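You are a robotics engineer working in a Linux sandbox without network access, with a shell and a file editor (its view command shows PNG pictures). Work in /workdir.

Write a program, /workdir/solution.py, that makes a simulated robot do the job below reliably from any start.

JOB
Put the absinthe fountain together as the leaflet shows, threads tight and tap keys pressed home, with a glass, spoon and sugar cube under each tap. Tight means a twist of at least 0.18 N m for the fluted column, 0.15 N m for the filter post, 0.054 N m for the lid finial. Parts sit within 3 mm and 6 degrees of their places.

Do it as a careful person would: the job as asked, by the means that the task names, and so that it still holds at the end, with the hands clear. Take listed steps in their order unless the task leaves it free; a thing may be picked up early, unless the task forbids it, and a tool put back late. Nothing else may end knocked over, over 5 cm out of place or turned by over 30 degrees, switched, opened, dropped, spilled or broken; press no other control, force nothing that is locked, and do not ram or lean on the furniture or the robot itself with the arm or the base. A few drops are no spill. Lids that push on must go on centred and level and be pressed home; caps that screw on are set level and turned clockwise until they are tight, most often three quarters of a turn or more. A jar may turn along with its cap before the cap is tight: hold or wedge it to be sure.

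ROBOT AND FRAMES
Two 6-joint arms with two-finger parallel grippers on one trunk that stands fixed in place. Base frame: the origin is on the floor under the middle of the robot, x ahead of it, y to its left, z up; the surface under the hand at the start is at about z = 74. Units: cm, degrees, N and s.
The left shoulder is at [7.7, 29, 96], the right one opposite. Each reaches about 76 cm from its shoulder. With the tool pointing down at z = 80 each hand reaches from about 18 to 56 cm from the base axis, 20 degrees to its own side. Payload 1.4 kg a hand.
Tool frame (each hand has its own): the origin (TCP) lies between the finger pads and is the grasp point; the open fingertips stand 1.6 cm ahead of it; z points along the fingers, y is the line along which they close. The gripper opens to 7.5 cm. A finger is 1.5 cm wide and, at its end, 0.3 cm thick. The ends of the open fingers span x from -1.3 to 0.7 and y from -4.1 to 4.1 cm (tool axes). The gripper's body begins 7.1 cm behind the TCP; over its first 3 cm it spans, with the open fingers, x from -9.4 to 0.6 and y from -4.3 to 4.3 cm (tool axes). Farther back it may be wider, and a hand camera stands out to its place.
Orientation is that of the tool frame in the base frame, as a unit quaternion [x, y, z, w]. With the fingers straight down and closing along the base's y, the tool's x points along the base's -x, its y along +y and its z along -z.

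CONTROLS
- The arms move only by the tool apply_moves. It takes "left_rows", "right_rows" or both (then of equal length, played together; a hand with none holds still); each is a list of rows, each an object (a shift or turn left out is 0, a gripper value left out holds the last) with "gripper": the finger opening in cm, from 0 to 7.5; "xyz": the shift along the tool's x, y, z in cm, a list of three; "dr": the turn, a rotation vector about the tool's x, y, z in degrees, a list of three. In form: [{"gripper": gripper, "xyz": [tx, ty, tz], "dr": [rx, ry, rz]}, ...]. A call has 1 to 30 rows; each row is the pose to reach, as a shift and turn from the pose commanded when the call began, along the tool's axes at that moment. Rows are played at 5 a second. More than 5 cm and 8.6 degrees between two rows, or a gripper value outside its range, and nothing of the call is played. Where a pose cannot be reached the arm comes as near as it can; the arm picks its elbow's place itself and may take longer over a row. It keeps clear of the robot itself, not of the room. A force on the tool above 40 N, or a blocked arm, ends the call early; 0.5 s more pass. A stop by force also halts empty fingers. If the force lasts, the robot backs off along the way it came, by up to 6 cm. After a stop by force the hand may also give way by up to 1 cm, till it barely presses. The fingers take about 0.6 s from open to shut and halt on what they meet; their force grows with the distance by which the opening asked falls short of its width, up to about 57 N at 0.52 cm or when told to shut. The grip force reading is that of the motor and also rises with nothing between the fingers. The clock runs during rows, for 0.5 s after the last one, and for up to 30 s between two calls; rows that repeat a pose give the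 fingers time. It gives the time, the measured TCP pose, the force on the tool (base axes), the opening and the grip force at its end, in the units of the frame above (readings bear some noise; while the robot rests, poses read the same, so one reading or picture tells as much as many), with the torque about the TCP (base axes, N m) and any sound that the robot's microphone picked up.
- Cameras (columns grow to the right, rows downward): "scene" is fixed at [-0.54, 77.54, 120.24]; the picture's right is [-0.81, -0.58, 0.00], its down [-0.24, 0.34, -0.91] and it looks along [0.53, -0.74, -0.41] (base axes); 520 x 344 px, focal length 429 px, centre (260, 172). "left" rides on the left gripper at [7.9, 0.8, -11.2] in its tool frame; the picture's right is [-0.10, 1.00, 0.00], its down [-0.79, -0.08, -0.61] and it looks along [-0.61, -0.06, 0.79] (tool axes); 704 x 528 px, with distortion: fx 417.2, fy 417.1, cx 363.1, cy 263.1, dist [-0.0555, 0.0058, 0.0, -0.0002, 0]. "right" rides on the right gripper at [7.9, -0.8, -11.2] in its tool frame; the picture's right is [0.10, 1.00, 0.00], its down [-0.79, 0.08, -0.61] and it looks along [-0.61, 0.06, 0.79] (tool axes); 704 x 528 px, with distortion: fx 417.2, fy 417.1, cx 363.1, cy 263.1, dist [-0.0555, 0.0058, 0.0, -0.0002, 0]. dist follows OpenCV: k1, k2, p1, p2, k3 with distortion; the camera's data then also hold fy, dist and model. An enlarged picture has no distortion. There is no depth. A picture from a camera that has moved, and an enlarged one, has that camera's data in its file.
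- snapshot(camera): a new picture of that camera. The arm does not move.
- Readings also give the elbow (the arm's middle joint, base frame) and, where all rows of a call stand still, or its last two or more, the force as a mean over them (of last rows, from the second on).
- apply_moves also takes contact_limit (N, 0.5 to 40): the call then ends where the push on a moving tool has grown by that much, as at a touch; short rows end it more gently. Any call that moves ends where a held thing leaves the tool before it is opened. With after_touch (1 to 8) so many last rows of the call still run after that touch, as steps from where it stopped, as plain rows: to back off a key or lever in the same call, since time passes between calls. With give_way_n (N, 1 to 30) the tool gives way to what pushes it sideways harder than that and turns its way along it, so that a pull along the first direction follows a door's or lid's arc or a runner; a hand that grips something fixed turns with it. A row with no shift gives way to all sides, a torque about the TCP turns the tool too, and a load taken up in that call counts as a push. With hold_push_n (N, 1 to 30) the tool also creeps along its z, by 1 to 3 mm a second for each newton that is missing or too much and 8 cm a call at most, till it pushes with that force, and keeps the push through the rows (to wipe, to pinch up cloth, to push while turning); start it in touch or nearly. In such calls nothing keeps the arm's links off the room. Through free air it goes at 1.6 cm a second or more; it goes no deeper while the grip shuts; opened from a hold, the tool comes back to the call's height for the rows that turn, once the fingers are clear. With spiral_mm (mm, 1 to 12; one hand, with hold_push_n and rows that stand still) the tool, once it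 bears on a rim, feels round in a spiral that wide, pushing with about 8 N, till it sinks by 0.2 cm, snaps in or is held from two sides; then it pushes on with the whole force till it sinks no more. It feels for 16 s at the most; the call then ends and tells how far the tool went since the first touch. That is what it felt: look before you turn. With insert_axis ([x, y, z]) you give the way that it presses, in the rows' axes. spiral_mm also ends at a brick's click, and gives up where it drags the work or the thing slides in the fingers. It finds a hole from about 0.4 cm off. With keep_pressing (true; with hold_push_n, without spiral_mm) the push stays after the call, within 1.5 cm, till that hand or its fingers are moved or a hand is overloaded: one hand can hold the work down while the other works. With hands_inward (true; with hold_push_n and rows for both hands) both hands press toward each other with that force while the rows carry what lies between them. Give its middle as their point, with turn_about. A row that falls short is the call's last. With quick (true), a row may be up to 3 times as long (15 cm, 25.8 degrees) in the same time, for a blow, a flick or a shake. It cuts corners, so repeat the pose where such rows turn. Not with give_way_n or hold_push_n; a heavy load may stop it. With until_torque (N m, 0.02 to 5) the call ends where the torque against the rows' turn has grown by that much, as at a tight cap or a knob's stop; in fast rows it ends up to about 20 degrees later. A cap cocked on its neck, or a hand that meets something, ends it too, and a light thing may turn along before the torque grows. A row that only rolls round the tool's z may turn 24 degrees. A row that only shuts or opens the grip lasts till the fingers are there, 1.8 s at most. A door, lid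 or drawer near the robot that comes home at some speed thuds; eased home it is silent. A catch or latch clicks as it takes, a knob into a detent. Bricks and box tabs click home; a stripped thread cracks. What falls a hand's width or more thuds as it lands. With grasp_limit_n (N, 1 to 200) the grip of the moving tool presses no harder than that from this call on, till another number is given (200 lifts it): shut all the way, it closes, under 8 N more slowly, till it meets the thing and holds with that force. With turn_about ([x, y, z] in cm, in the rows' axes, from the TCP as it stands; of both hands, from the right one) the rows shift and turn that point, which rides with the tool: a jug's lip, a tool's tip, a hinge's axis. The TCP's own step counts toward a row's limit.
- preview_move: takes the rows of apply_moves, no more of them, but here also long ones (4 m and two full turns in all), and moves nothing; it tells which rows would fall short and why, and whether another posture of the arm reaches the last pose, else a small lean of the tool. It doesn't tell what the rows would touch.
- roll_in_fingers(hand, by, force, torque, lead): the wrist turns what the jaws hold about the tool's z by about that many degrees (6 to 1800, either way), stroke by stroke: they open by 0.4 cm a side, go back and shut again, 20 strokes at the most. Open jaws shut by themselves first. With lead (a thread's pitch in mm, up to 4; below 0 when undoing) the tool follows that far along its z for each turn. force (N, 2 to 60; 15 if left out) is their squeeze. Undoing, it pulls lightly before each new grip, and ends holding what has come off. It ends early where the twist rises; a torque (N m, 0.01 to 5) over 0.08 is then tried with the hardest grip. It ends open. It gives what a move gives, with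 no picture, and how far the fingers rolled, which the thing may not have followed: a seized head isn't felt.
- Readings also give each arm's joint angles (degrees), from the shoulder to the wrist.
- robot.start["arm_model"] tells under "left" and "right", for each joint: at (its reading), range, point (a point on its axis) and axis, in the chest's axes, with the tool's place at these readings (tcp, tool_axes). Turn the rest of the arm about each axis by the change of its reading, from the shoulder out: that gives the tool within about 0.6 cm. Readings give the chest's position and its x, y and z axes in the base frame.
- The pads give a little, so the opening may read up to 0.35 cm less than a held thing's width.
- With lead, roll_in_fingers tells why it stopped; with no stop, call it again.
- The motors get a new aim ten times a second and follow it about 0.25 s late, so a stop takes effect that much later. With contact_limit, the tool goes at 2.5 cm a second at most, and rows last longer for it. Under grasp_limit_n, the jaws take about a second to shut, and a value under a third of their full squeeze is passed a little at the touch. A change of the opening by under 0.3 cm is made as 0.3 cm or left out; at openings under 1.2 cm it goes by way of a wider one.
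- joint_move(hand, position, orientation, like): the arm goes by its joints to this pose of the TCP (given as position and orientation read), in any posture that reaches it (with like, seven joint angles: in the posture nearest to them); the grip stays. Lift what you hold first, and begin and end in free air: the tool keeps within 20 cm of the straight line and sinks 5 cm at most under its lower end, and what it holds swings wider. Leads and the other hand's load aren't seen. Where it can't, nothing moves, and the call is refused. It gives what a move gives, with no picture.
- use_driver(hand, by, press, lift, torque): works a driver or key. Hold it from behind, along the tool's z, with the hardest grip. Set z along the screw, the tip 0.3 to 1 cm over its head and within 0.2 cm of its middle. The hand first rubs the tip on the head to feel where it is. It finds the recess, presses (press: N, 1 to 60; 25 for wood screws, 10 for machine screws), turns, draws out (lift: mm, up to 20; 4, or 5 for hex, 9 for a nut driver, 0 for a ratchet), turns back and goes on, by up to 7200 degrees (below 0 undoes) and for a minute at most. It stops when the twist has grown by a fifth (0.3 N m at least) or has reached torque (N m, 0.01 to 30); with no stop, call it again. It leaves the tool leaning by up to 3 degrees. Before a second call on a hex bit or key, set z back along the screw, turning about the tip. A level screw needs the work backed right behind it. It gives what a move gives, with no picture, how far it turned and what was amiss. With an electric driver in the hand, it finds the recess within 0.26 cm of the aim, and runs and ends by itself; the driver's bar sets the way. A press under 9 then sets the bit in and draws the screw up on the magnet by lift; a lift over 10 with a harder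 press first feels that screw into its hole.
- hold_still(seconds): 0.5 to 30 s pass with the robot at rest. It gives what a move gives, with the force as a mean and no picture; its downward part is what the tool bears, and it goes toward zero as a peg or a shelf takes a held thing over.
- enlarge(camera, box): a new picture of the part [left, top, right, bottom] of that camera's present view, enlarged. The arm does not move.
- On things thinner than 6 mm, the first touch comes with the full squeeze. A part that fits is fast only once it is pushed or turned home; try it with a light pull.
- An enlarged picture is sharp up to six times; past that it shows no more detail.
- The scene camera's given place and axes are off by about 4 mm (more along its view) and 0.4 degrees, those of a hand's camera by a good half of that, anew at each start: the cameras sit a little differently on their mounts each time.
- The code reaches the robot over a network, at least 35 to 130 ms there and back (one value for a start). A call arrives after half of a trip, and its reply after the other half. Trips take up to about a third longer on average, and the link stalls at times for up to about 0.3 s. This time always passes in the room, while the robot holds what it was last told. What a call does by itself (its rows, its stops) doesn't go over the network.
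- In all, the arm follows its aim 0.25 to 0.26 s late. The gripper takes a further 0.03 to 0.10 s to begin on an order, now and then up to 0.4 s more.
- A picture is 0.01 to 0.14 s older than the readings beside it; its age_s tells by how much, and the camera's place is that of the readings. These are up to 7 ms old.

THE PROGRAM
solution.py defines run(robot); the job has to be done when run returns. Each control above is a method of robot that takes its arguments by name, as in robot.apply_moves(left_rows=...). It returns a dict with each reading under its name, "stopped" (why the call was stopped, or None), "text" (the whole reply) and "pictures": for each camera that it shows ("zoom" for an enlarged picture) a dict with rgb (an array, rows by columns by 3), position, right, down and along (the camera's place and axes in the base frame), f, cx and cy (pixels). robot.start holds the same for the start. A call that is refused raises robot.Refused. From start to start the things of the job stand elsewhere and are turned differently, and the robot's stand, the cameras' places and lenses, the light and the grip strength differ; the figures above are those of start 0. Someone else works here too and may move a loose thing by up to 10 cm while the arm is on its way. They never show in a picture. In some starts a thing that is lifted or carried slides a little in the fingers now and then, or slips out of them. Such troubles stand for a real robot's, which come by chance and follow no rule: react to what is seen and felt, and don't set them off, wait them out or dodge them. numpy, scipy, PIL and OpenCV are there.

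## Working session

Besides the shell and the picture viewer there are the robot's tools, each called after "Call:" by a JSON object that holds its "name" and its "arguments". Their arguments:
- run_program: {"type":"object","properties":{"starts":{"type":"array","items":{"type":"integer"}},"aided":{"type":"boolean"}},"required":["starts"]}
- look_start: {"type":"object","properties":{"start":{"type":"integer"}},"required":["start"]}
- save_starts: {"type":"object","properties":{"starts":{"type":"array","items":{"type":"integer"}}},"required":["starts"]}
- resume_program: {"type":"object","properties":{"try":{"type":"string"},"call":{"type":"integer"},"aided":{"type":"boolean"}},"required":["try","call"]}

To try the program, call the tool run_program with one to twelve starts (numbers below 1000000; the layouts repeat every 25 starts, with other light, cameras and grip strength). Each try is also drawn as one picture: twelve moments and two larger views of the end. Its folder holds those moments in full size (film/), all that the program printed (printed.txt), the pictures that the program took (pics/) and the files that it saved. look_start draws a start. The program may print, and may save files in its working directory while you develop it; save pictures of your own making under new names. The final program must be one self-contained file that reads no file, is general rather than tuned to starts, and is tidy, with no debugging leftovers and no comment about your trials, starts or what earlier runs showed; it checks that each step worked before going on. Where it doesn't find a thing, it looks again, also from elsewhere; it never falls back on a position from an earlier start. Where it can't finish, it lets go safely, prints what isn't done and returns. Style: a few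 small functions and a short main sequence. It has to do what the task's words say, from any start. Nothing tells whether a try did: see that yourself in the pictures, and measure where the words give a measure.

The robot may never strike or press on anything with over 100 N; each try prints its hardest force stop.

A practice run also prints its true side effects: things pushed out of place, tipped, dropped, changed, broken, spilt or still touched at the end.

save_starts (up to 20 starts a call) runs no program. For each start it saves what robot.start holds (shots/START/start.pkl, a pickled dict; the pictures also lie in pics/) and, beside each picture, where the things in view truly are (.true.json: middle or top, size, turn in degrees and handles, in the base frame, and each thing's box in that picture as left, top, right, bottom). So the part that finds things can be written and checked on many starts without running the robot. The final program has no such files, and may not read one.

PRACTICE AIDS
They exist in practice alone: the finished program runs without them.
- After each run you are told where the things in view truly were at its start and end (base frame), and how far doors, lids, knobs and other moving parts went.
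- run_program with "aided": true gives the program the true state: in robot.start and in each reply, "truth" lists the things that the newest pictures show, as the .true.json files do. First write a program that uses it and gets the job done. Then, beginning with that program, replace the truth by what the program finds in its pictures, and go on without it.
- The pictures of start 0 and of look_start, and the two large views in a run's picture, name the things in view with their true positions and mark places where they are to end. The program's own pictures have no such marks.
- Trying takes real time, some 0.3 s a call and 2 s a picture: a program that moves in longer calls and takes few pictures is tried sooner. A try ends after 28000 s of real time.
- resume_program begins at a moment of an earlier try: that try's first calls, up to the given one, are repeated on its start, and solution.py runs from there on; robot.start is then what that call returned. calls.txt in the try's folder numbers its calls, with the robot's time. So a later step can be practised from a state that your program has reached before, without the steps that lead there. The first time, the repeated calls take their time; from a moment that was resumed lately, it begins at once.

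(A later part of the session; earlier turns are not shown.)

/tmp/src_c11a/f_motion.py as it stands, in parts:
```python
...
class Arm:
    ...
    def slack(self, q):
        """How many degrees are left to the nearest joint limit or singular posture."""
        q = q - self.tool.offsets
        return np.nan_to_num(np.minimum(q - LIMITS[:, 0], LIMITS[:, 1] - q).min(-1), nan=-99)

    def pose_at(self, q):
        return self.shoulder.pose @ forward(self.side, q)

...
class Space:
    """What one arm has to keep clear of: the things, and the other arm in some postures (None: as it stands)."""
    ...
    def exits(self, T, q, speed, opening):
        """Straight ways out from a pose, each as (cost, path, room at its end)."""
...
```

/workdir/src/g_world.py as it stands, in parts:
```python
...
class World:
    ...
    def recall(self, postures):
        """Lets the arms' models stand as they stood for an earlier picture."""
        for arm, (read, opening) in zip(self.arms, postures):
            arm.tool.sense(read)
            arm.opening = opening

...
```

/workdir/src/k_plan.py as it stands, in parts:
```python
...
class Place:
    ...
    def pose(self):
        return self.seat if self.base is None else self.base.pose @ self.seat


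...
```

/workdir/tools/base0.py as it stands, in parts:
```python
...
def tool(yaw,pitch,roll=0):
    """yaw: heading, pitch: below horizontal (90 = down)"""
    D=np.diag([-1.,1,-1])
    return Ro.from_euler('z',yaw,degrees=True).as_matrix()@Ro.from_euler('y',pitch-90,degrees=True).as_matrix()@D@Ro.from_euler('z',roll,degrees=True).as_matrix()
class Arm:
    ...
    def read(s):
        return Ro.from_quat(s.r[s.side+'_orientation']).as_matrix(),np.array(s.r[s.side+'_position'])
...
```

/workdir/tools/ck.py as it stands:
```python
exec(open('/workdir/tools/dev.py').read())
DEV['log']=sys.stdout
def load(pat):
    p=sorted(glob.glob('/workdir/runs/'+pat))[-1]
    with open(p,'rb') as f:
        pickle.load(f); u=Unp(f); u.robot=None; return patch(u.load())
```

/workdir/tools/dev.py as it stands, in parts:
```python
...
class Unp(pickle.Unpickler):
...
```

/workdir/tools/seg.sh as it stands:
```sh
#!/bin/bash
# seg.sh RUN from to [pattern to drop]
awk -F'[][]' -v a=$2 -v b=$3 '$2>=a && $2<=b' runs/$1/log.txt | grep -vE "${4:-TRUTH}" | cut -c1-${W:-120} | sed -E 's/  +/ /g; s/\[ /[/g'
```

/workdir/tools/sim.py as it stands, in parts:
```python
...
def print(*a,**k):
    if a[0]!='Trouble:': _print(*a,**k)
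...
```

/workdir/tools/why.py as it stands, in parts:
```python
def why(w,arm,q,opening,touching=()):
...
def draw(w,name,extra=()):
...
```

```bash
cd /workdir; export OMP_NUM_THREADS=1 OPENBLAS_NUM_THREADS=1; cat > tmp/q30.py <<'E'
exec(open('/workdir/tools/ck.py').read()); exec(open('/workdir/tools/why.py').read())
u=Unp(open('runs/045_start30/again_449.pkl','rb')); u.robot=None; w,pics,area,lost=u.load(); w.recall([a.state for a in w.arms]); w.wary=False
a=w.arms[1]; print(a.tool.pose[:3,3],a.tool.angles,a.opening,a.slack(a.tool.angles)); print(why(w,a,a.tool.angles,a.opening))
sp=Space(a,0)
for c,p,r in sp.exits(a.tool.pose,a.tool.angles,4,a.opening): print(c,len(p),'%.2f'%r,a.pose_at(p[-1])[:3,3],why(w,a,p[-1],a.opening))
draw(w,'/tmp/m.png')
E
python3 tmp/q30.py; awk '$1>=420 && $1<=443' runs/045_start30/joints.txt | awk '{print $1,$2,$3,"|",$22,$23,$24,$25,$26,$27}'
```

```text
[30.19 14.95 87.72] [ 54.23  51.87  56.25  59.28  56.43 -67.61] 3.35 24.93185373105215
palm-bowl -0.1 palm-crosspiece 1.1 palm-gasket 1.4
0 1 -0.08 [30.19 14.95 87.72] palm-bowl -0.1 palm-crosspiece 1.1 palm-gasket 1.4
421 left 3 | 42.263 8.494 85.015 33.85 88.024 2.721
422 left 21 | -31.125 -13.084 104.332 77.737 88.205 -11.472
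424 right 35 | 54.048 58.195 63.047 48.004 55.623 -70.903
426 right 3 | 55.586 58.672 65.458 43.228 56.286 -66.795
428 right 4 | 57.025 61.139 65.676 39.265 56.8 -64.607
429 right 2 | 57.026 61.147 65.359 39.447 56.612 -65.309
430 right 2 | 56.98 61.018 65.919 38.924 56.715 -64.712
433 right 4 | 56.724 60.046 64.921 41.114 56.707 -64.813
435 right 7 | 56.542 54.875 58.667 52.626 56.73 -65.013
437 right 1 | 56.525 54.634 58.713 52.591 56.722 -65.018
439 right 7 | 54.231 51.839 56.431 59.089 56.309 -67.61
442 right 1 | 54.231 51.892 56.314 59.294 56.414 -67.61
443 left 1 | -31.245 -13.086 104.361 77.714 88.182 -11.46
```

View /tmp/m.png

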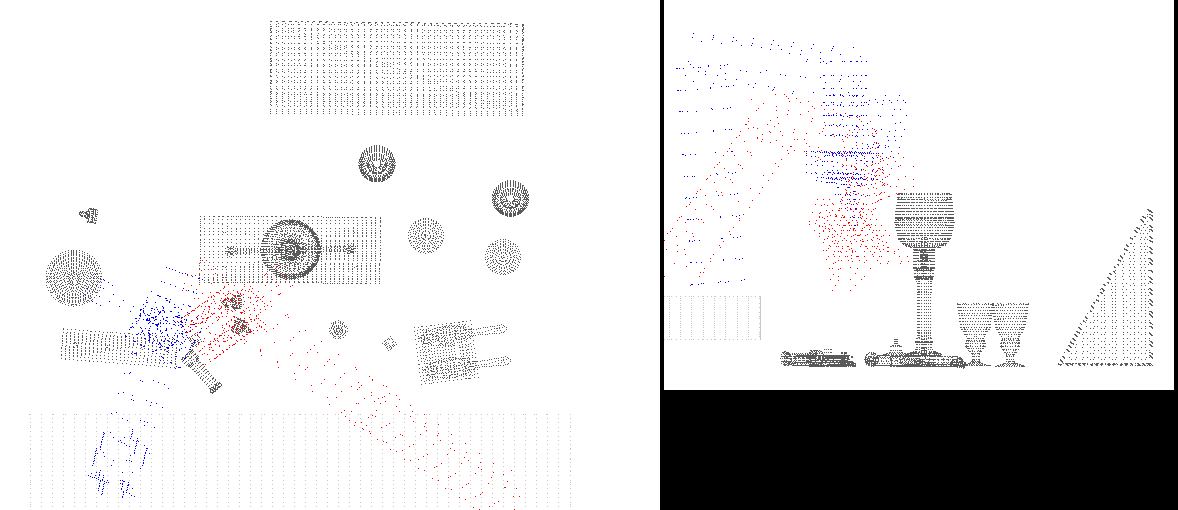

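```bash
cd /workdir; export OMP_NUM_THREADS=1 OPENBLAS_NUM_THREADS=1; cat tmp/st.py; for s in 4 14 26 35 25 28 32 34; do python3 tmp/st.py "045_start$s/ck_end*"; done; n=$(grep -a "next_move sugar" runs/045_start26/log.txt | tail -1 | sed -E 's/^\[([0-9]+)\].*/\1/'); W=120 tools/seg.sh 045_start26 $((n+12)) 2000 "TRUTH|YAW|travel|slide"
```

```text
import sys; A=sys.argv[1:]; sys.argv=sys.argv[:1]
exec(open('/workdir/tools/ck.py').read())
for a in A:
    w=load(a); print(a)
    for p in w.parts:
        if p.kind in SETTING and p.parent is p.place.base:
            T=inv(w.plinth.pose)@p.pose; print('  ',p.kind,'rel plinth',T[:3,3].round(2),'yaw %.1f'%heading(T[:3,0]),'seat',p.place.seat[:2,3].round(2),'off',untwist(inv(p.place.pose)@p.pose).round(2))
045_start4/ck_end*
   saucer rel plinth [10.15 -0.03  1.05] yaw 0.0 seat [10.  0.] off [-0.15 -0.14  0.    0.15 -0.03 -0.05]
   saucer rel plinth [-10.07   0.03   1.03] yaw -0.0 seat [-10.   0.] off [-0.   -0.14 -0.   -0.07  0.03 -0.07]
   glass rel plinth [10.08 -0.08  1.44] yaw 0.0 seat [-0.01 -0.02] off [ 0.18 -0.07  0.   -0.06 -0.03  0.09]
   glass rel plinth [-10.11  -0.06   1.44] yaw -0.0 seat [ 0.02 -0.03] off [-0.01 -0.03 -0.   -0.07 -0.06  0.11]
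   spoon rel plinth [ 9.97 -0.19 11.91] yaw 90.2 seat [-0.    0.05] off [-0.01  0.16  0.21 -0.16  0.07 -0.03]
   spoon rel plinth [-10.1   -0.15  11.89] yaw 89.8 seat [0.07 0.01] off [ 0.38  0.19 -0.22 -0.1   0.02 -0.05]
   sugar rel plinth [10.02 -0.24 12.09] yaw 90.4 seat [ 0.08 -0.03] off [ 1.2   0.47  0.23 -0.13 -0.03 -0.03]
   sugar rel plinth [-10.08  -0.15  12.06] yaw 90.2 seat [ 0.01 -0.06] off [-0.83  0.1   0.37 -0.01  0.05 -0.03]
045_start14/ck_end*
   saucer rel plinth [10.   -0.08  1.05] yaw -0.0 seat [10.  0.] off [-0.15  0.06 -0.   -0.   -0.08 -0.05]
   saucer rel plinth [-10.09  -0.03   1.03] yaw 0.0 seat [-10.   0.] off [-0.16 -0.16 -0.   -0.09 -0.03 -0.07]
   glass rel plinth [ 9.82 -0.17  1.45] yaw -0.0 seat [-0.04  0.03] off [-0.42  0.18  0.   -0.14 -0.12  0.09]
   glass rel plinth [-9.95  0.01  1.44] yaw 0.0 seat [ 0.06 -0.02] off [-0.15 -0.18 -0.    0.09  0.06  0.11]
   spoon rel plinth [ 9.97 -0.2  11.9 ] yaw 90.0 seat [-0.02 -0.  ] off [-0.37 -0.27 -0.05 -0.13 -0.13 -0.05]
   spoon rel plinth [-9.98  0.07 11.89] yaw 89.8 seat [ 0.01 -0.03] off [ 0.1   0.07 -0.17  0.03 -0.02 -0.05]
   sugar rel plinth [ 9.88 -0.08 12.08] yaw 89.9 seat [0.1  0.02] off [-0.91  0.81 -0.07  0.02  0.07 -0.02]
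   sugar rel plinth [-10.04   0.17  12.08] yaw 89.9 seat [-0.01  0.  ] off [ 0.1   0.23  0.05  0.11  0.05 -0.02]
045_start26/ck_end*
   saucer rel plinth [9.91 0.1  1.05] yaw -0.0 seat [10.  0.] off [ 0.17 -0.04 -0.   -0.09  0.1  -0.05]
   saucer rel plinth [-9.93  0.1   1.05] yaw -0.0 seat [-10.   0.] off [ 0.09 -0.1  -0.    0.07  0.1  -0.05]
   glass rel plinth [10.    0.21  1.44] yaw -0.0 seat [ 0.01 -0.03] off [-0.09 -0.04 -0.    0.08  0.14  0.09]
   glass rel plinth [-10.    -0.01   1.44] yaw -0.0 seat [-0.01 -0.04] off [-0.14 -0.02 -0.   -0.06 -0.07  0.09]
   spoon rel plinth [ 9.98  0.15 11.91] yaw 89.9 seat [ 0.01 -0.02] off [ 0.08  0.08 -0.07 -0.02  0.02 -0.04]
   spoon rel plinth [-10.05  -0.03  11.89] yaw 89.9 seat [ 0.07 -0.  ] off [ 0.1  -0.03 -0.06 -0.03  0.09 -0.04]
   sugar rel plinth [ 9.84  0.11 12.09] yaw 89.8 seat [-0.05  0.01] off [ 1.17  0.65 -0.12  0.01  0.13 -0.02]
   sugar rel plinth [-10.26  -0.09  12.05] yaw 91.1 seat [ 0.05 -0.01] off [-0.72  0.83  1.13 -0.11  0.21 -0.04]
045_start35/ck_end*
   saucer rel plinth [10.03  0.19  1.08] yaw -0.0 seat [10.  0.] off [ 0.04 -0.03 -0.    0.03  0.19 -0.02]
   saucer rel plinth [-10.06   0.13   1.07] yaw -0.0 seat [-10.   0.] off [ 0.03 -0.18 -0.   -0.06  0.13 -0.03]
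   glass rel plinth [10.06  0.18  1.48] yaw -0.0 seat [-0.01 -0.03] off [-0.28  0.23 -0.    0.04  0.02  0.1 ]
   glass rel plinth [-10.04  -0.01   1.46] yaw -0.0 seat [ 0.03 -0.05] off [-0.12  0.08  0.   -0.   -0.1   0.09]
   spoon rel plinth [ 9.92  0.1  11.92] yaw 90.2 seat [-0.02 -0.07] off [-0.19 -0.26  0.17 -0.05  0.16 -0.06]
   spoon rel plinth [-10.1   -0.07  11.94] yaw 89.9 seat [ 0. -0.] off [ 0.06 -0.09 -0.11 -0.07  0.05 -0.02]
   sugar rel plinth [10.13 -0.03 12.12] yaw 90.5 seat [-0.   -0.06] off [ 0.8   0.64  0.33 -0.13 -0.15  0.  ]
   sugar rel plinth [-10.13  -0.23  12.14] yaw 89.7 seat [ 0.03 -0.03] off [-0.07 -0.09 -0.2  -0.2   0.06 -0.  ]
045_start25/ck_end*
   saucer rel plinth [10.06 -0.07  1.04] yaw 0.0 seat [10.  0.] off [ 0.19  0.28  0.    0.06 -0.07 -0.06]
   saucer rel plinth [-10.09   0.11   1.05] yaw 0.0 seat [-10.   0.] off [ 0.12 -0.26  0.   -0.09  0.11 -0.05]
   glass rel plinth [10.01 -0.1   1.44] yaw 0.0 seat [-0.03  0.04] off [-0.27 -0.16  0.   -0.02 -0.08  0.09]
   glass rel plinth [-10.01   0.03   1.5 ] yaw 0.0 seat [-0.06 -0.07] off [-0.27  0.11 -0.    0.15 -0.01  0.14]
   spoon rel plinth [10.06 -0.06 11.9 ] yaw 90.0 seat [0.01 0.02] off [ 0.23  0.01  0.03  0.   -0.02 -0.03]
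   spoon rel plinth [-10.07  -0.05  11.95] yaw 89.7 seat [ 0.05 -0.01] off [-0.08  0.06 -0.32 -0.09  0.08 -0.04]
   sugar rel plinth [10.09 -0.01 12.09] yaw 89.8 seat [0.05 0.01] off [ 0.28  0.87 -0.2   0.   -0.04 -0.01]
   sugar rel plinth [-10.03   0.02  12.15] yaw 89.9 seat [0.04 0.  ] off [-0.4   0.33  0.17  0.03 -0.04  0.  ]
045_start28/ck_end*
   saucer rel plinth [10.04  0.01  1.05] yaw -0.0 seat [10.  0.] off [-0.04 -0.03 -0.    0.04  0.01 -0.05]
   saucer rel plinth [-10.     0.09   1.05] yaw -0.0 seat [-10.   0.] off [-0.01 -0.19 -0.   -0.    0.09 -0.05]
   glass rel plinth [10.   -0.08  1.45] yaw -0.0 seat [-0.   -0.03] off [-0.28  0.34  0.   -0.04 -0.06  0.1 ]
   glass rel plinth [-10.07  -0.02   1.46] yaw -0.0 seat [ 0.03 -0.04] off [-0.37  0.09 -0.   -0.09 -0.07  0.11]
   spoon rel plinth [ 9.9  -0.1  11.92] yaw 90.4 seat [-0.02 -0.06] off [ 0.03 -0.1   0.37 -0.02  0.14 -0.03]
   spoon rel plinth [-10.05   0.07  11.94] yaw 90.0 seat [ 0.05 -0.01] off [-0.07 -0.15 -0.04  0.03  0.01 -0.02]
   sugar rel plinth [ 9.97 -0.15 12.11] yaw 87.2 seat [ 0.05 -0.07] off [ 0.63  0.18 -3.22 -0.1   0.01 -0.01]
   sugar rel plinth [-9.93  0.18 12.13] yaw 90.5 seat [-0.03 -0.03] off [-0.38  1.04  0.55  0.14 -0.09 -0.01]
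045_start32/ck_end*
   saucer rel plinth [10.02  0.09  1.07] yaw 0.0 seat [10.  0.] off [ 0.04  0.18  0.    0.02  0.09 -0.03]
   saucer rel plinth [-9.96  0.04  1.06] yaw -0.0 seat [-10.   0.] off [ 0.02 -0.15 -0.    0.04  0.04 -0.04]
   glass rel plinth [ 9.92 -0.02  1.46] yaw 0.0 seat [-0.01 -0.06] off [-0.28  0.06  0.   -0.09 -0.05  0.09]
   glass rel plinth [-9.96 -0.01  1.45] yaw -0.0 seat [ 0.02 -0.03] off [-0.21 -0.16 -0.   -0.02 -0.02  0.09]
   spoon rel plinth [10.01  0.02 11.91] yaw 90.3 seat [-0.01 -0.  ] off [-0.01  0.01  0.26 -0.   -0.06 -0.05]
   spoon rel plinth [-10.1   -0.11  11.92] yaw 90.0 seat [ 0.02 -0.01] off [ 0.33 -0.06  0.05 -0.13  0.11 -0.03]
   sugar rel plinth [ 9.9  -0.05 12.11] yaw 87.4 seat [-0.03  0.  ] off [ 0.03 -0.07 -2.9  -0.04  0.1  -0.  ]
   sugar rel plinth [-10.09  -0.01  12.1 ] yaw 91.8 seat [ 0.02 -0.06] off [-0.02  0.43  1.71  0.09  0.05 -0.02]
045_start34/ck_end*
   saucer rel plinth [10.05  0.1   1.08] yaw -0.0 seat [10.  0.] off [ 0.05  0.   -0.    0.05  0.1  -0.02]
   saucer rel plinth [-9.99  0.03  1.06] yaw -0.0 seat [-10.   0.] off [ 0.04 -0.23 -0.    0.01  0.03 -0.04]
   glass rel plinth [10.13  0.15  1.45] yaw -0.0 seat [-0.02 -0.04] off [-0.15  0.09 -0.    0.1   0.09  0.07]
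   glass rel plinth [-10.03  -0.12   1.45] yaw -0.0 seat [-0.01 -0.02] off [-0.15  0.06 -0.   -0.03 -0.12  0.09]
   spoon rel plinth [10.05  0.12 11.92] yaw 90.1 seat [-0.05 -0.09] off [-0.09  0.1   0.13  0.04  0.05 -0.03]
   spoon rel plinth [-10.17  -0.12  11.91] yaw 89.8 seat [0.02 0.01] off [ 0.01  0.02 -0.16 -0.04  0.12 -0.04]
   sugar rel plinth [ 9.95 -0.   12.03] yaw 88.6 seat [-0.08  0.  ] off [ 0.3   0.4  -1.54 -0.04  0.1  -0.09]
   sugar rel plinth [-9.97 -0.05 12.1 ] yaw 89.9 seat [ 0.05 -0.03] off [ 0.36  0.5   0.04  0.03 -0.16 -0.01]
[1313] see right sugar 0.00/0.00 n=4 shift [0. 0. 0.] turn 0.0
[1313] weight sugar -0.57 in hand off [0.18 0.23 -0.23 -0.05 -0.01 0.23]
[1315] see right spoon 0.00/0.00 n=0 shift [0. 0. 0.] turn 0.0
[1315] see right sugar 0.61/0.14 n=54 shift [0.31 0.16 0.06] turn 5.0
[1316] see left spoon 0.71/0.67 n=106 shift [0.04 0.01 0.04] turn 1.0
[1316] see left sugar 0.70/0.71 n=65 shift [-0.01 -0.19 0.75] turn 3.9
[1317] see scene spoon 0.69/0.60 n=186 shift [0.02 0.06 -0.05] turn 0.8
[1317] see scene sugar 0.46/0.43 n=45 shift [-0.11 -0.05 0.07] turn 0.3
[1322] see right spoon 0.00/0.00 n=0 shift [0. 0. 0.] turn 0.0
[1322] see right sugar 0.00/0.44 n=9 shift [-0.07 -0.06 -0.04] turn 0.1
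[1323] see left spoon 0.68/0.65 n=103 shift [0.01 -0. -0.01] turn 0.1
[1323] see left sugar 0.63/0.64 n=66 shift [0.02 -0.07 0.02] turn 1.2
[1323] align [-0.37 -0.16 0.46 -0.03 -0.03 0.02]
[1326] perch sugar True [0. 0.07 0.15]
[1327] grip right (2.46,) -> 2.46 0.0N
[1329] see right spoon 0.00/0.00 n=0 shift [0. 0. 0.] turn 0.0
[1329] see right sugar 0.71/0.58 n=12 shift [-0.16 -0.06 -0.02] turn 0.1
[1330] see left spoon 0.66/0.63 n=78 shift [0.03 0.01 0.02] turn 0.3
[1330] see left sugar 0.64/0.58 n=114 shift [-0.01 0.03 0.13] turn 1.1
[1330] carry sugar off [-0.19 0.97 0.17 -0.01 0.12 0.01]
[1331] CHECKPOINT sugar
[1335] see right saucer 0.77/0.75 n=102 shift [0.18 0.1 0.21] turn 0.2
[1335] see right glass 0.61/0.60 n=167 shift [-0.02 -0.01 0.02] turn 0.1
[1335] see right spoon 0.72/0.52 n=151 shift [0.08 -0.02 0.01] turn 0.7
[1335] see right sugar 0.60/0.54 n=102 shift [0. 0.06 0.12] turn 0.9
[1337] see right saucer 0.71/0.66 n=100 shift [-0.33 -0. 0.11] turn 0.2
[1337] see right glass 0.59/0.57 n=178 shift [0.02 0.01 0. ] turn 0.4
[1337] see right spoon 0.62/0.57 n=132 shift [-0.07 0.01 -0.03] turn 0.6
[1337] see right sugar 0.58/0.53 n=67 shift [-0.02 -0. 0.02] turn 0.7
[1339] see right saucer 0.72/0.68 n=100 shift [0.2 0.04 0.13] turn 0.2
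[1339] see right glass 0.50/0.48 n=193 shift [0.03 0.04 0.08] turn 0.3
[1339] see right spoon 0.63/0.50 n=160 shift [0.07 -0.08 -0.11] turn 1.0
[1339] see right sugar 0.62/0.58 n=98 shift [-0.05 -0.01 0.04] turn 2.0
[1341] see right saucer 0.75/0.74 n=101 shift [-0.01 0.05 0.1 ] turn 0.1
[1341] see right glass 0.57/0.52 n=187 shift [-0.03 -0.01 -0.03] turn 0.3
[1341] see right spoon 0.65/0.46 n=131 shift [-0.02 0.01 -0.03] turn 0.2
[1341] see right sugar 0.73/0.69 n=70 shift [0.03 -0.01 0.14] turn 2.9
[1345] CHECKPOINT end
```

```bash
cd /workdir; sed -n 168,216p src/b_shapes.py; cat src/e_vision.py
```

```text
def crosspiece_shape():
    tap = [(0, 0.1), (0.25, 0.1), (0.3, 0.96), (0.86, 1.4), (0.86, 3), (0.43, 3), (0.43, 1.6), (0, 1.6)]
    hub = [(0.46, 0), (1.7, 0), (1.7, 2.88), (1.58, 3), (0.46, 3), (0.46, 0)]
    arms = [Lathe([(0.38, 1.8), (0.38, 9.1)], pose((0, 0, 2.05), (0, 90 * s, 0)), 0.35) for s in (1, -1)]
    return Shape(Lathe(hub), Lathe(tap, pose((10, 0, 0))), Lathe(tap, pose((-10, 0, 0))), *arms)


def key_shape():
    paddle = [np.multiply(signs, (1.15, 0.3, 0.75) - 0.13 * inward) + 2.25 * UP
              for signs in itertools.product((1, -1), repeat=3) for inward in 1 - np.eye(3)]
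    return Shape(Lathe([(0, 0), (0.27, 0), (0.4, 0.22), (0.4, 1.2), (0.7, 1.2), (0.7, 1.5), (0, 1.5)], step=0.12),
                 Hull(paddle, 0.12, sharp=False), step=0.4)


SHAPES = {
    "plinth": Shape(box((-15, 15), (-5.5, 5.5), (0, 1.6), 0.5), Mark(circle(3, 1.6, 10), step=0.5),
                    Mark(circle(3, 1.6, -10), step=0.5), Lathe([(0.39, 1.6), (0.39, 4.9), (0.3, 5), (0, 5)]), step=0.8),
    "foot": Shape(Lathe([(0.46, 0), (2.9, 0), (2.9, 0.3), (2, 0.5), (1.3, 1.1), (1.3, 2.2), (0.46, 2.2), (0.46, 0)])),
    "column": Shape(Lathe([(0, 0), (1.4, 0), (1.4, 0.6), (1.15, 0.93), (1.15, 10.2), (1.4, 10.2), (1.4, 10.8), (0.39, 10.8),
                           (0.39, 17.45), (0.28, 17.6), (0, 17.6)], step=0.25)),
    "knop": Shape(Lathe([(0.46, 0), (1.2, 0), (1.5, 0.17), (1.6, 0.45), (1.6, 1.1), (1.5, 1.38), (1.15, 1.56), (0.46, 1.6),
                         (0.46, 0)])),
    "crosspiece": crosspiece_shape(),
    "gasket": Shape(Lathe([(0.46, 0), (1.8, 0), (1.8, 0.5), (0.46, 0.5), (0.46, 0)])),
    "stand": Shape(Lathe([(0, 0), (1.5, 0), (1.5, 0.5), (0.8, 0.5), (0.8, 1.4), (0.35, 1.4), (0.35, 2.2), (0, 2.2)])),
    "bowl": Shape(Lathe([(2.4, 0), (3.5, 0.45), (4.25, 1.3), (4.95, 4), (4.9, 4.8), (4.5, 8.2), (4.5, 9), (4.2, 9), (4.2, 8.9)],
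                        step=0.35), clear=True),
    "post": Shape(Lathe([(0.44, 1), (0.44, 0), (1.2, 0), (1.2, 0.4), (0.85, 0.6), (0.85, 5.9), (1.3, 6.1), (1.3, 7.59),
                         (1.19, 7.7), (0, 7.7)])),
    "lid": Shape(Lathe([(0, 0), (4.05, 0), (4.05, 0.6), (4.65, 0.6), (4.65, 0.75), (3.2, 1.55), (0.9, 2.2), (0.9, 3.4),
                        (0.3, 3.4), (0.3, 4.3), (0.2, 4.4), (0, 4.4)], step=0.25)),
    "finial": Shape(Lathe([(0.35, 1), (0.35, 0), (1, 0), (1.11, 0.1), (1.11, 1.1), (0.66, 1.36), (0.76, 1.6), (0.87, 1.92),
                           (0.79, 2.3), (0.55, 2.7), (0, 3.2)], step=0.12)),
    "key": key_shape(),
    "saucer": Shape(Lathe([(0, 0), (2.9, 0), (2.9, 1.4), (2.65, 1.4), (2.65, 0.3), (0, 0.3)], step=0.3)),
    "glass": Shape(Lathe([(2.42, 0), (2.42, 0.15), (0.95, 0.5), (0.72, 0.65), (0.6, 0.9), (0.6, 1.9), (0.75, 2.2), (1.15, 2.62),
                          (1.55, 3.15), (1.64, 3.5), (1.56, 4.05), (1.36, 4.55), (1.37, 4.75), (2.4, 6.3), (3.06, 10.5),
                          (2.93, 10.5), (2.93, 10.4)], step=0.3), clear=True),
    "spoon": spoon_shape(),
    "sugar": Shape(box((-0.8, 0.8), (-0.8, 0.8), (0, 1.5), 0.12)),
    "rack": Shape(box((-9.5, 9.5), (-2.5, 2.5), (0, 1.8), 0.4), Mark(circle(0.46, 1.8, 3.5, n=14)),
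                  Mark(circle(0.46, 1.8, 7.5, n=14)),
                  bulk=[Lathe([(0.35, 1.8), (0.35, 2.8), (0, 2.8)], pose((x, 0, 0))) for x in (-2.2, -7.3)], step=0.7),
    "rest": Shape(box((-4.75, 4.75), (-4.75, 4.75), (0, 0.6), 0.4),
                  *[box((x - 0.38, x + 0.38), (-4.75, 4.75), (0.6, 1.5), 0.4) for x in (-3.15, 3.15)], step=0.7),
    "leaflet": Shape(Hull([(x, y, z) for x, z in ((0, 0), (14.85, 25.7), (15.3, 25.5), (15.3, 0)) for y in (-21, 21)], 1), step=1.2),
}


# ---------------------------------------------------------------- fitting models to pictures

class Picture:
    """A picture with its lens; camera is the body that took it."""

    def __init__(self, data, camera):
        self.rgb, self.camera, self.f = data["rgb"], camera, data["f"]
        self.centre, self.warp = np.array([data["cx"], data["cy"]]) - 0.5, data.get("dist", (0, 0))[:2]
        self.size, self.slopes = np.array(self.rgb.shape[1::-1]), None

    def project(self, points):
        """Pixels of points given in the camera's axes."""
        xy = points[..., :2] / np.maximum(points[..., 2:], 0.01)
        r2 = np.minimum((xy * xy).sum(-1, keepdims=True), 2)
        return xy * (1 + self.warp[0] * r2 + self.warp[1] * r2 * r2) * self.f + self.centre

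    def rays(self, pixels):
        seen = xy = (np.asarray(pixels, float) - self.centre) / self.f
        for _ in range(5):
            r2 = (xy * xy).sum(-1, keepdims=True)
            xy = seen / (1 + self.warp[0] * r2 + self.warp[1] * r2 * r2)
        return np.concatenate([xy, np.ones_like(xy[..., :1])], -1)

    def inside(self, pixels, margin=3):
        return ((pixels > margin) & (pixels < self.size - 1 - margin)).all(-1)

    def find_slopes(self, image=None, blur=0.9):
        image = np.log(self.rgb + np.float32(25)) if image is None else image
        image = cv2.GaussianBlur(image, (0, 0), blur)
        self.slopes = [cv2.Sobel(image, cv2.CV_32F, *d) for d in ((1, 0), (0, 1))]
        self.grain = 0.02 + 2 * np.median(np.hypot(*[s[::4, ::4] for s in self.slopes]))

    def edge_strength(self, pixels, normals, offsets):
        """For each pixel and offset along its normal: how clear an edge runs across, from 0 to 1."""
        if self.slopes is None:
            self.find_slopes()
        across, lengthwise = 0, 0
        nx, ny = normals.astype(np.float32).T[:, :, None, None]
        for shift in (-1.5, 0, 1.5):
            at = ((pixels + shift * normals[:, ::-1] * (1, -1))[:, None] + normals[:, None] * offsets[:, None])
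            gx, gy = (np.atleast_3d(cv2.remap(s, at.astype(np.float32), None, cv2.INTER_LINEAR)) for s in self.slopes)
            across, lengthwise = across + gx * nx + gy * ny, lengthwise + gy * nx - gx * ny
        across, lengthwise = (np.sqrt((x * x).mean(-1)) / 3 for x in (across, lengthwise))
        return np.maximum(across - lengthwise, 0) / (across + self.grain), across


def visible_edges(picture, shape, T, blockers):
    """The shape's edges at T (camera axes): pixels, normals, and how a twist moves them across."""
    points, runs = shape.edges(inv(T)[:3, 3])
    seen = apply(T, points)
    keep = picture.inside(picture.project(seen)) & (seen[:, 2] > 3)
    for other, there in blockers:
        back = inv(there)
        keep[keep] = ~other.hides(apply(back, seen[keep]), back[:3, 3])
    points, runs, seen = points[keep], runs[keep], seen[keep]
    pixels = picture.project(seen)
    slopes = np.stack([picture.project(seen + 0.01 * axis) - pixels for axis in T[:3, :3].T], -1) / 0.01
    normals = unit(np.einsum("nij,nj->ni", slopes, runs))[:, ::-1] * (1, -1)
    shifts = np.einsum("ni,nij->nj", normals, slopes)
    return pixels, normals, np.c_[np.radians(np.cross(points, shifts)), shifts]


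def best_twist(table, offsets, J, start, cov):
    """Searches the likely twists for the one that lays most model edges on picture edges."""
    values, vectors = np.linalg.eigh(cov)
    root = vectors * np.sqrt(np.maximum(values, 1e-12))
    rows, pitch = np.arange(len(J)), offsets[1] - offsets[0]
    best = np.linalg.solve(root, start)[None]
    reach = np.sqrt(((J @ root) ** 2).sum(1).mean())
    for width, count in ((1.2, 700), (0.45, 300), (0.2, 200), (0.08, 150)):
        soft = cv2.GaussianBlur(table, (0, 1), max(0.6, 0.15 * width * reach / pitch))
        tries = np.r_[best, best[RNG.integers(len(best), size=count)] + width * RNG.normal(size=(count, 6))]
        columns = np.clip(((tries @ root.T - start) @ J.T - offsets[0]) / pitch + 0.5, 0, len(offsets) - 1)
        gain = (soft[rows, columns.astype(int)].mean(1) - soft.mean()) * np.exp(-0.02 * (tries ** 2).sum(1))
        best = tries[np.argsort(-gain)[:4]]
    return root @ best[0]


class Fit:
    """Fits a shape that is expected at T (camera axes), with covariance cov of its twist.

    score is the share of its edges that the picture bears out, least that share in the worst level direction.
    """

    def __init__(self, picture, shape, T, cov, blockers=(), rounds=3):
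        self.pose, self.twist, self.score, self.least = T, np.zeros(6), 0.0, 0.0
        depth = max(apply(T, shape.middle)[2], 5)
        tight = max(0.6, 0.018 * picture.f / depth)
        prior = np.linalg.inv(cov + 1e-8 * np.eye(6))
        for step in range(rounds):
            pixels, normals, J = visible_edges(picture, shape, self.pose, blockers)
            if len(J) < 12:
                self.score = 0.0
                return
            doubt = np.sqrt(((J @ cov) * J).sum(1).mean())
            reach = 5 * tight + min(110, 3.5 * doubt * (1, 0.15, 0)[min(step, 2)])
            offsets = np.linspace(-reach, reach, 2 * int(min(reach / 0.7, 45)) + 1)
            table, raw = picture.edge_strength(pixels, normals, offsets)
            start = self.twist
            if step < 2 and doubt > tight * (1, 6)[step]:
                self.twist = best_twist(table, offsets, J, start, cov if step == 0 else cov * 0.03 + np.outer(start, start))
            self.settle(table, raw, offsets, J, start, prior, tight)
            self.pose = T @ twist(self.twist)
        floor = np.diag(np.square([0.25, 0.25, 0.25, 0, 0, 0]))
        sight = unit(inv(self.pose)[:3, 3] - shape.middle)
        floor[3:, 3:] = (0.012 + 0.15 * depth / picture.f) ** 2 * np.eye(3) + (0.008 * depth) ** 2 * np.outer(sight, sight)
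        floor = adjoint(pose(shape.middle)) @ floor @ adjoint(pose(shape.middle)).T
        damping = np.linalg.inv(np.eye(6) + self.weight @ floor)
        self.weight, self.pull = damping @ self.weight, damping @ self.pull

    def settle(self, table, raw, offsets, J, start, prior, tight):
        """Draws the model's edges to the nearest clear ridges of the table."""
        left, mid, right = raw[:, :-2], raw[:, 1:-1], raw[:, 2:]
        pitch = offsets[1] - offsets[0]
        ridges = offsets[1:-1] + pitch * np.clip((left - right) / (2 * (left + right - 2 * mid) - 1e-9), -0.5, 0.5)
        clear = table[:, 1:-1] ** 2 * ((mid > left) & (mid >= right))
        for width in max(tight, pitch * 0.6) * np.array([2.5, 1.8, 1.3, 1, 1, 1]):
            share = clear * np.exp(-0.5 * ((ridges - (J @ (self.twist - start))[:, None]) / width) ** 2)
            total = share.sum(1)
            goal = (share * ridges).sum(1) / (total + 1e-9) + J @ start
            trust = total / (total + 0.12)
            weighted = J.T * trust * min(1, 40 / len(J)) / tight ** 2
            self.weight, self.pull = weighted @ J, weighted @ goal
            self.twist = np.linalg.solve(self.weight + prior, self.pull)
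        level = J[:, 3:5]
        self.score = trust.mean()
        self.least = np.linalg.eigvals(np.linalg.solve(level.T @ level + np.eye(2), level.T * trust @ level)).real.min()
```

```bash
cd /workdir; cat src/d_filter.py | sed -n 1,100p; cat tools/sim.py tools/fake.py | head -120
```

```text
# ---------------------------------------------------------------- what the robot believes

class Filter:
    """The joint uncertainty of all estimates. Each member owns some numbers and corrects itself."""

    def __init__(self):
        self.members, self.cov = [], np.zeros((0, 0))

    def add(self, member, spread):
        n = len(self.cov)
        member.slots = np.arange(n, n + len(spread))
        self.members.append(member)
        self.cov = np.pad(self.cov, (0, len(spread)))
        self.reset(member.slots, spread)

    def reset(self, slots, spread):
        """Forgets what was known of some numbers; spread holds deviations or a covariance."""
        self.cov[slots, :] = self.cov[:, slots] = 0
        self.cov[np.ix_(slots, slots)] = np.diag(np.square(spread)) if np.ndim(spread) == 1 else spread

    def loosen(self, slots, spread):
        self.cov[slots, slots] += np.square(spread)

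    def relative(self, body, base):
        """body's pose in base's axes, and how its twist depends on the filter's numbers."""
        T, H = body.pose, np.zeros((6, len(self.cov)))
        for member, sign in ((body, 1), (base, -1)):
            while member is not None:
                H[:, member.slots] += sign * member.jacobian()
                member = member.parent
        return (T if base is None else inv(base.pose) @ T), adjoint(inv(T)) @ H

    def update(self, H, weight, pull):
        """Takes in a measurement of H's twist, given as an information matrix and vector."""
        PH = self.cov @ H.T
        gain = PH @ np.linalg.inv(np.eye(len(H)) + weight @ H @ PH)
        self.cov -= gain @ weight @ PH.T
        self.cov = (self.cov + self.cov.T) / 2
        step = gain @ pull
        for member in self.members:
            member.correct(step[member.slots])


class Body:
    """A part or a camera, at a pose relative to what carries it."""

    def __init__(self, belief, kind, local, spread, parent=None):
        self.belief, self.kind, self.shape = belief, kind, SHAPES.get(kind)
        self.local, self.parent, self.steps, self.mishaps = local, parent, 0, 0
        belief.add(self, spread)

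    @property
    def pose(self):
        return self.local if self.parent is None else self.parent.pose @ self.local

    @property
    def position(self):
        return self.pose[:3, 3]

    @property
    def centre(self):
        return apply(self.pose, self.shape.middle)

    def jacobian(self):
        return adjoint(self.pose)

    def correct(self, step):
        self.local = self.local @ twist(step)

    def doubt(self, spread):
        """The covariance of its twist for turns round its middle and shifts, given in its parent's axes."""
        A = adjoint(pose(self.shape.middle) @ moved(inv(self.local), 0))
        if self.shape.round:
            A[2] = 0
        return A @ np.diag(np.square(spread)) @ A.T

    def put(self, parent, local, spread):
        """From now on it rides on parent, about there."""
        self.parent, self.local = parent, local
        self.belief.reset(self.slots, self.doubt(spread))

    def loosen(self, spread):
        self.belief.cov[np.ix_(self.slots, self.slots)] += self.doubt(spread)

    def hand_over(self, parent):
        """From now on it rides on parent, where it is believed to be."""
        self.local, H = self.belief.relative(self, parent)
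        self.parent, F = parent, np.eye(len(self.belief.cov))
        F[self.slots] = H
        self.belief.cov = F @ self.belief.cov @ F.T


class Joints:
    """An arm's true posture, and so its tool's pose: the readings plus fixed offsets, sag and play."""

    OFFSETS = np.array([0.6, 0.5, 0.5, 3.5, 3.5, 3.5])
    PLAY = np.array([0.06, 0.04, 0.04, 0.07, 0.1, 0.1])
    SAG = np.array([0, 0.045, 0.035, 0.28, 0.6, 0.5])
# offline whole job with ideal arms and eyes: sim.py LAYOUT..
exec(open('/workdir/tools/lib.py').read())
import traceback
OUT=[]; V=os.environ.get('V')
def say(*a):
    OUT.append(' '.join(map(str,a)))
    if V: print(*a,flush=True)
class Unp(pickle.Unpickler):
    def persistent_load(s,k): return None if k=='robot' else SHAPES.get(k)
    def find_class(s,m,n): return globals()[n] if n in ('World','Arm','Body','Joints','Filter','Picture','Place','Hold','Hull','Move') else super().find_class(m,n)
def jump(arm,q,opening=None):
    for _ in range(2): arm.tool.sense(arm.tool.reading_for(q))
    if opening is not None: arm.opening=arm.hold.width if opening==0 and arm.hold else opening
    A,B=(np.concatenate([apply(T,s.cloud) for s,T in a.bodywork()]) for a in arm.world.arms); d=cKDTree(A).query(B,distance_upper_bound=3)[0].min()
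    if d<1.5 and hasattr(arm.world,'tag'): say('ARMS %.1f'%d,arm.name,arm.world.tag,'/'.join(f.name for f in traceback.extract_stack()[-7:-2]),';')
    arm.state=(arm.tool.read,arm.opening); return {'text':'snap'}
Arm.follow=lambda arm,path,push=0,opening=None,*a,**k:jump(arm,path[-1],opening)
Arm.grip=lambda arm,opening,*a,**k:jump(arm,arm.tool.angles,opening)
Arm.trim=lambda *a:None
def look(w,cameras,things,focus):
    ok=any(len(w.shown(c,focus)[0])>.2*len(focus) for c in cameras)
    return dict.fromkeys(things,1.*ok)
World.look=look
has_stayed=lambda w,t:True
def stroke(arm,thing,arc,*a):
    arc_path(arm,thing,arc); thing.local=thing.place.seat.copy(); return True
def find_again(w,thing):
    with w.aloft(): n=len(list(w.circle_round([thing],ground(thing.shape,thing.pose)[:3,3],5)))
    if n<5: say('views',n)
    if thing.parent is None: G=ground(thing.shape,thing.pose); thing.local=G@pose((*RNG.normal(0,.6,2),0),(0,0,RNG.normal(0,float(os.environ.get('YAW',20)))))@inv(G)@thing.local
_carry=carry
def carry(w,p):
    tag='%s:%s%s'%(p.thing.kind[:4],p.arm.name[0],'G' if p.hold.use=='grab' else '%.0f'%np.degrees(np.arcsin(-p.hold.pose[2,2])))+('/%.0f'%p.merit)+('' if p.place is p.thing.place else '>')
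    if V or p.merit<-2.5 or p.place is not p.thing.place: say(tag)
    w.tag=tag; _carry(w,p)
_recover=recover
def recover(w,m):
    if 'rolled' not in str(m): say('!!',getattr(w,'tag',''),m,'/'.join(f.name for f in traceback.extract_tb(m.__traceback__)[2:] if f.name!='carry'),';')
    _recover(w,m)
_print=print
def print(*a,**k):
    if a[0]!='Trouble:': _print(*a,**k)
def world_of(s):
    w=Unp(open(f'/workdir/tmp/world{s}.pkl','rb')).load(); w.wary=False; w.loose=[]
    if s==15: c=[t for t in w.things if t.kind=='column'][0]; r=[t for t in w.things if t.kind=='rack'][0]; c.local=pose((35.18,26.53,TABLE),(0,0,93.6))@rest_pose('column',94.3,1.1)
    for a in w.arms: jump(a,a.solve(mirrored(a.side,*PARKED)),0)
    assign_places(w); return w
def go(s):
    global RNG; RNG=np.random.default_rng(int(os.environ.get('SEED',0))); OUT.clear(); t=time.time(); w=world_of(s)
    try: clear_ways(w); say('|'); assemble(w); [w.park(a) for a in w.arms]; res='OK'
    except Failed as e: res='FAILED %s'%e; pickle.dump([(t.kind,t.pose) for t in w.things],open(f'/workdir/tmp/fail{s}.pkl','wb'))
    o=[k+('x%d'%n if n>1 else '') for k,n in((k,len(list(g))) for k,g in itertools.groupby(OUT))]
    print(s,res,'%.0fs'%(time.time()-t),' '.join(o)[:900],flush=True); return w
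if __name__=='__main__':
    for s in map(int,sys.argv[1:]): go(s)
# offline stand-ins: arms jump along planned routes, nothing is measured
exec(open('/workdir/tools/ck.py').read())
def jump(arm,q,opening=None):
    arm.tool.sense(arm.tool.reading_for(q)); arm.tool.sense(arm.tool.reading_for(q))
    if opening is not None: arm.opening=opening
def travel(arm,goal,opening=None,speed=4.):
    sp=Space(arm,opening); t=time.time(); q=arm.solve(goal)
    try: out,rest=sp.route(goal,speed)
    except Failed as e:
        print('  ROUTE FAILED',arm.name,e,'from',arm.tool.pose[:3,3],arm.tool.angles,'to',goal[:3,3],q)
        if q is not None: print('  exits goal',[(round(c),round(float(r),1)) for c,_,r in sp.exits(goal,q,4,sp.openings[-1])],'start',[(round(c),round(float(r),1)) for c,_,r in sp.exits(arm.tool.pose,arm.tool.angles,4,sp.openings[0])])
        raise
    jump(arm,rest[-1],opening)
Arm.travel=travel
def fake_carry(w,move):
    thing, arm, place = move.thing, move.arm, move.place
    goal = place.pose @ move.pose @ move.grip
    tools = [rise(place.entry) @ goal, goal, thing.pose @ move.grip]
    watch(w, arm, apply(place.pose, place.entry * UP), tools + [move.hold.away(T) for T in tools])
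    T=thing.pose@move.grip; arm.travel(move.hold.away(T),move.hold.opening); lift=lift_of(thing)
    thing.parent,thing.local=arm.tool,inv(move.grip); arm.held=thing; jump(arm,arm.solve(rise(lift)@T),move.hold.width)
    arm.travel(rise(place.entry+.5 if place.base else 2)@goal)
    arm.held=None; thing.parent,thing.local=place.base,place.seat; jump(arm,arm.solve(move.hold.away(goal)),min(WIDE,move.hold.width+.9))
```

```bash
cd /workdir; grep -a -E "YAW|stroke|CHECKPOINT|next_move|feel_round" runs/045_start35/log.txt | awk -F'[][]' '$2>=330 && $2<=500' | cut -c1-110 | tr '\n' ';' | cut -c1-2500; echo; echo;  grep -a -E "YAW|stroke|CHECKPOINT|next_move|feel_round" runs/045_start27/log.txt | awk -F'[][]' '$2>=467 && $2<=660' | cut -c1-110 | tr '\n' ';' | cut -c1-2500; ls runs/045_start35/pics | wc -l; ls runs/045_start35/pics | sed -n 300,306p
```

```text
[347] CHECKPOINT bowl;[347] next_move post left move pitch 22 merit -2.0 to [58. 22. 74.];[369] CHECKPOINT post;[369] next_move post left fit pitch 51 merit -0.4 to goal;[411] CHECKPOINT post;[411] plan_strokes right pitch 46 arc [360 240];[423] stroke Tz 0 h 0.703;[426] stroke Tz 0 h 0.662;[429] stroke Tz 0 h 0.620;[434] stroke Tz 0 h 0.572;[437] stroke Tz 0 h 0.531;[440] stroke Tz 0 h 0.489;[444] YAW {'crosspiece': -86.0};[445] stroke Tz 0 h 0.449;[446] YAW {'crosspiece': -85.0};[447] YAW {'crosspiece': -86.0};[448] stroke Tz 0 h 0.407;[451] stroke Tz 0 h 0.366;[456] stroke Tz 0 h 0.349;[459] stroke Tz 0 h 0.307;[462] stroke Tz 0 h 0.265;[467] stroke Tz 0 h 0.209;[470] stroke Tz 0 h 0.168;[473] stroke Tz 0 h 0.126;[478] stroke Tz 0 h 0.082;[481] stroke Tz 0 h 0.040;[483] YAW {'knop': -63.0, 'crosspiece': -84.0, 'bowl': 84.0, 'column': -134.0};[484] stroke Tz 0 h 0.000;[488] YAW {'knop': -65.0, 'crosspiece': -87.0, 'bowl':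 81.0, 'column': -136.0};[490] stroke Tz 1 h -0.013;[493] YAW {'crosspiece': -86.0};[494] YAW {'knop': -69.0, 'crosspiece': -91.0, 'bowl': 77.0, 'column': -140.0};[496] stroke Tz 1 h -0.005;


[467] YAW {'crosspiece': -83.0};[480] next_move bowl left fit pitch 46 merit 0.3 to goal;[492] YAW {'bowl': 76.0};[496] YAW {'bowl': 75.0};[508] CHECKPOINT bowl;[508] next_move post left move pitch 30 merit -3.7 to [38. 18. 74.];[528] CHECKPOINT post;[528] next_move post left fit pitch 51 merit -0.5 to goal;[563] feel_round 0.30 got 0.73 lateral [-0.06 -0.09];[571] CHECKPOINT post;[571] plan_strokes left pitch 44 arc [294 180];[582] stroke Tz 0 h 0.709;[585] stroke Tz 0 h 0.669;[588] stroke Tz 0 h 0.630;[593] stroke Tz 0 h 0.583;[596] stroke Tz 0 h 0.543;[599] stroke Tz 0 h 0.504;[604] stroke Tz 0 h 0.468;[607] stroke Tz 0 h 0.428;[610] stroke Tz 0 h 0.389;[615] stroke Tz 0 h 0.362;[618] stroke Tz 0 h 0.322;[621] stroke Tz 0 h 0.282;[626] stroke Tz 0 h 0.246;[629] stroke Tz 0 h 0.207;[632] stroke Tz 0 h 0.167;[637] stroke Tz 0 h 0.124;[640] stroke Tz 0 h 0.085;[643] stroke Tz 0 h 0.045;[647] YAW {'knop': -71.0, 'crosspiece': -80.0, 'bowl': 78.0, 'column': -139.0};[648] stroke Tz 0 h 0.000;[650] YAW {'knop': -72.0, 'crosspiece': -81.0, 'bowl': 77.0, 'column': -140.0};[652] stroke Tz 1 h 0.000;[656] YAW {'knop': -74.0, 'crosspiece': -84.0, 'bowl': 74.0, 'column': -143.0};[657] YAW {'crosspiece': -83.0};[658] stroke Tz 1 h -0.001;
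746
185_zoom.png
186_zoom.json
186_zoom.png
195_zoom.json
195_zoom.png
196_zoom.json
196_zoom.png
```

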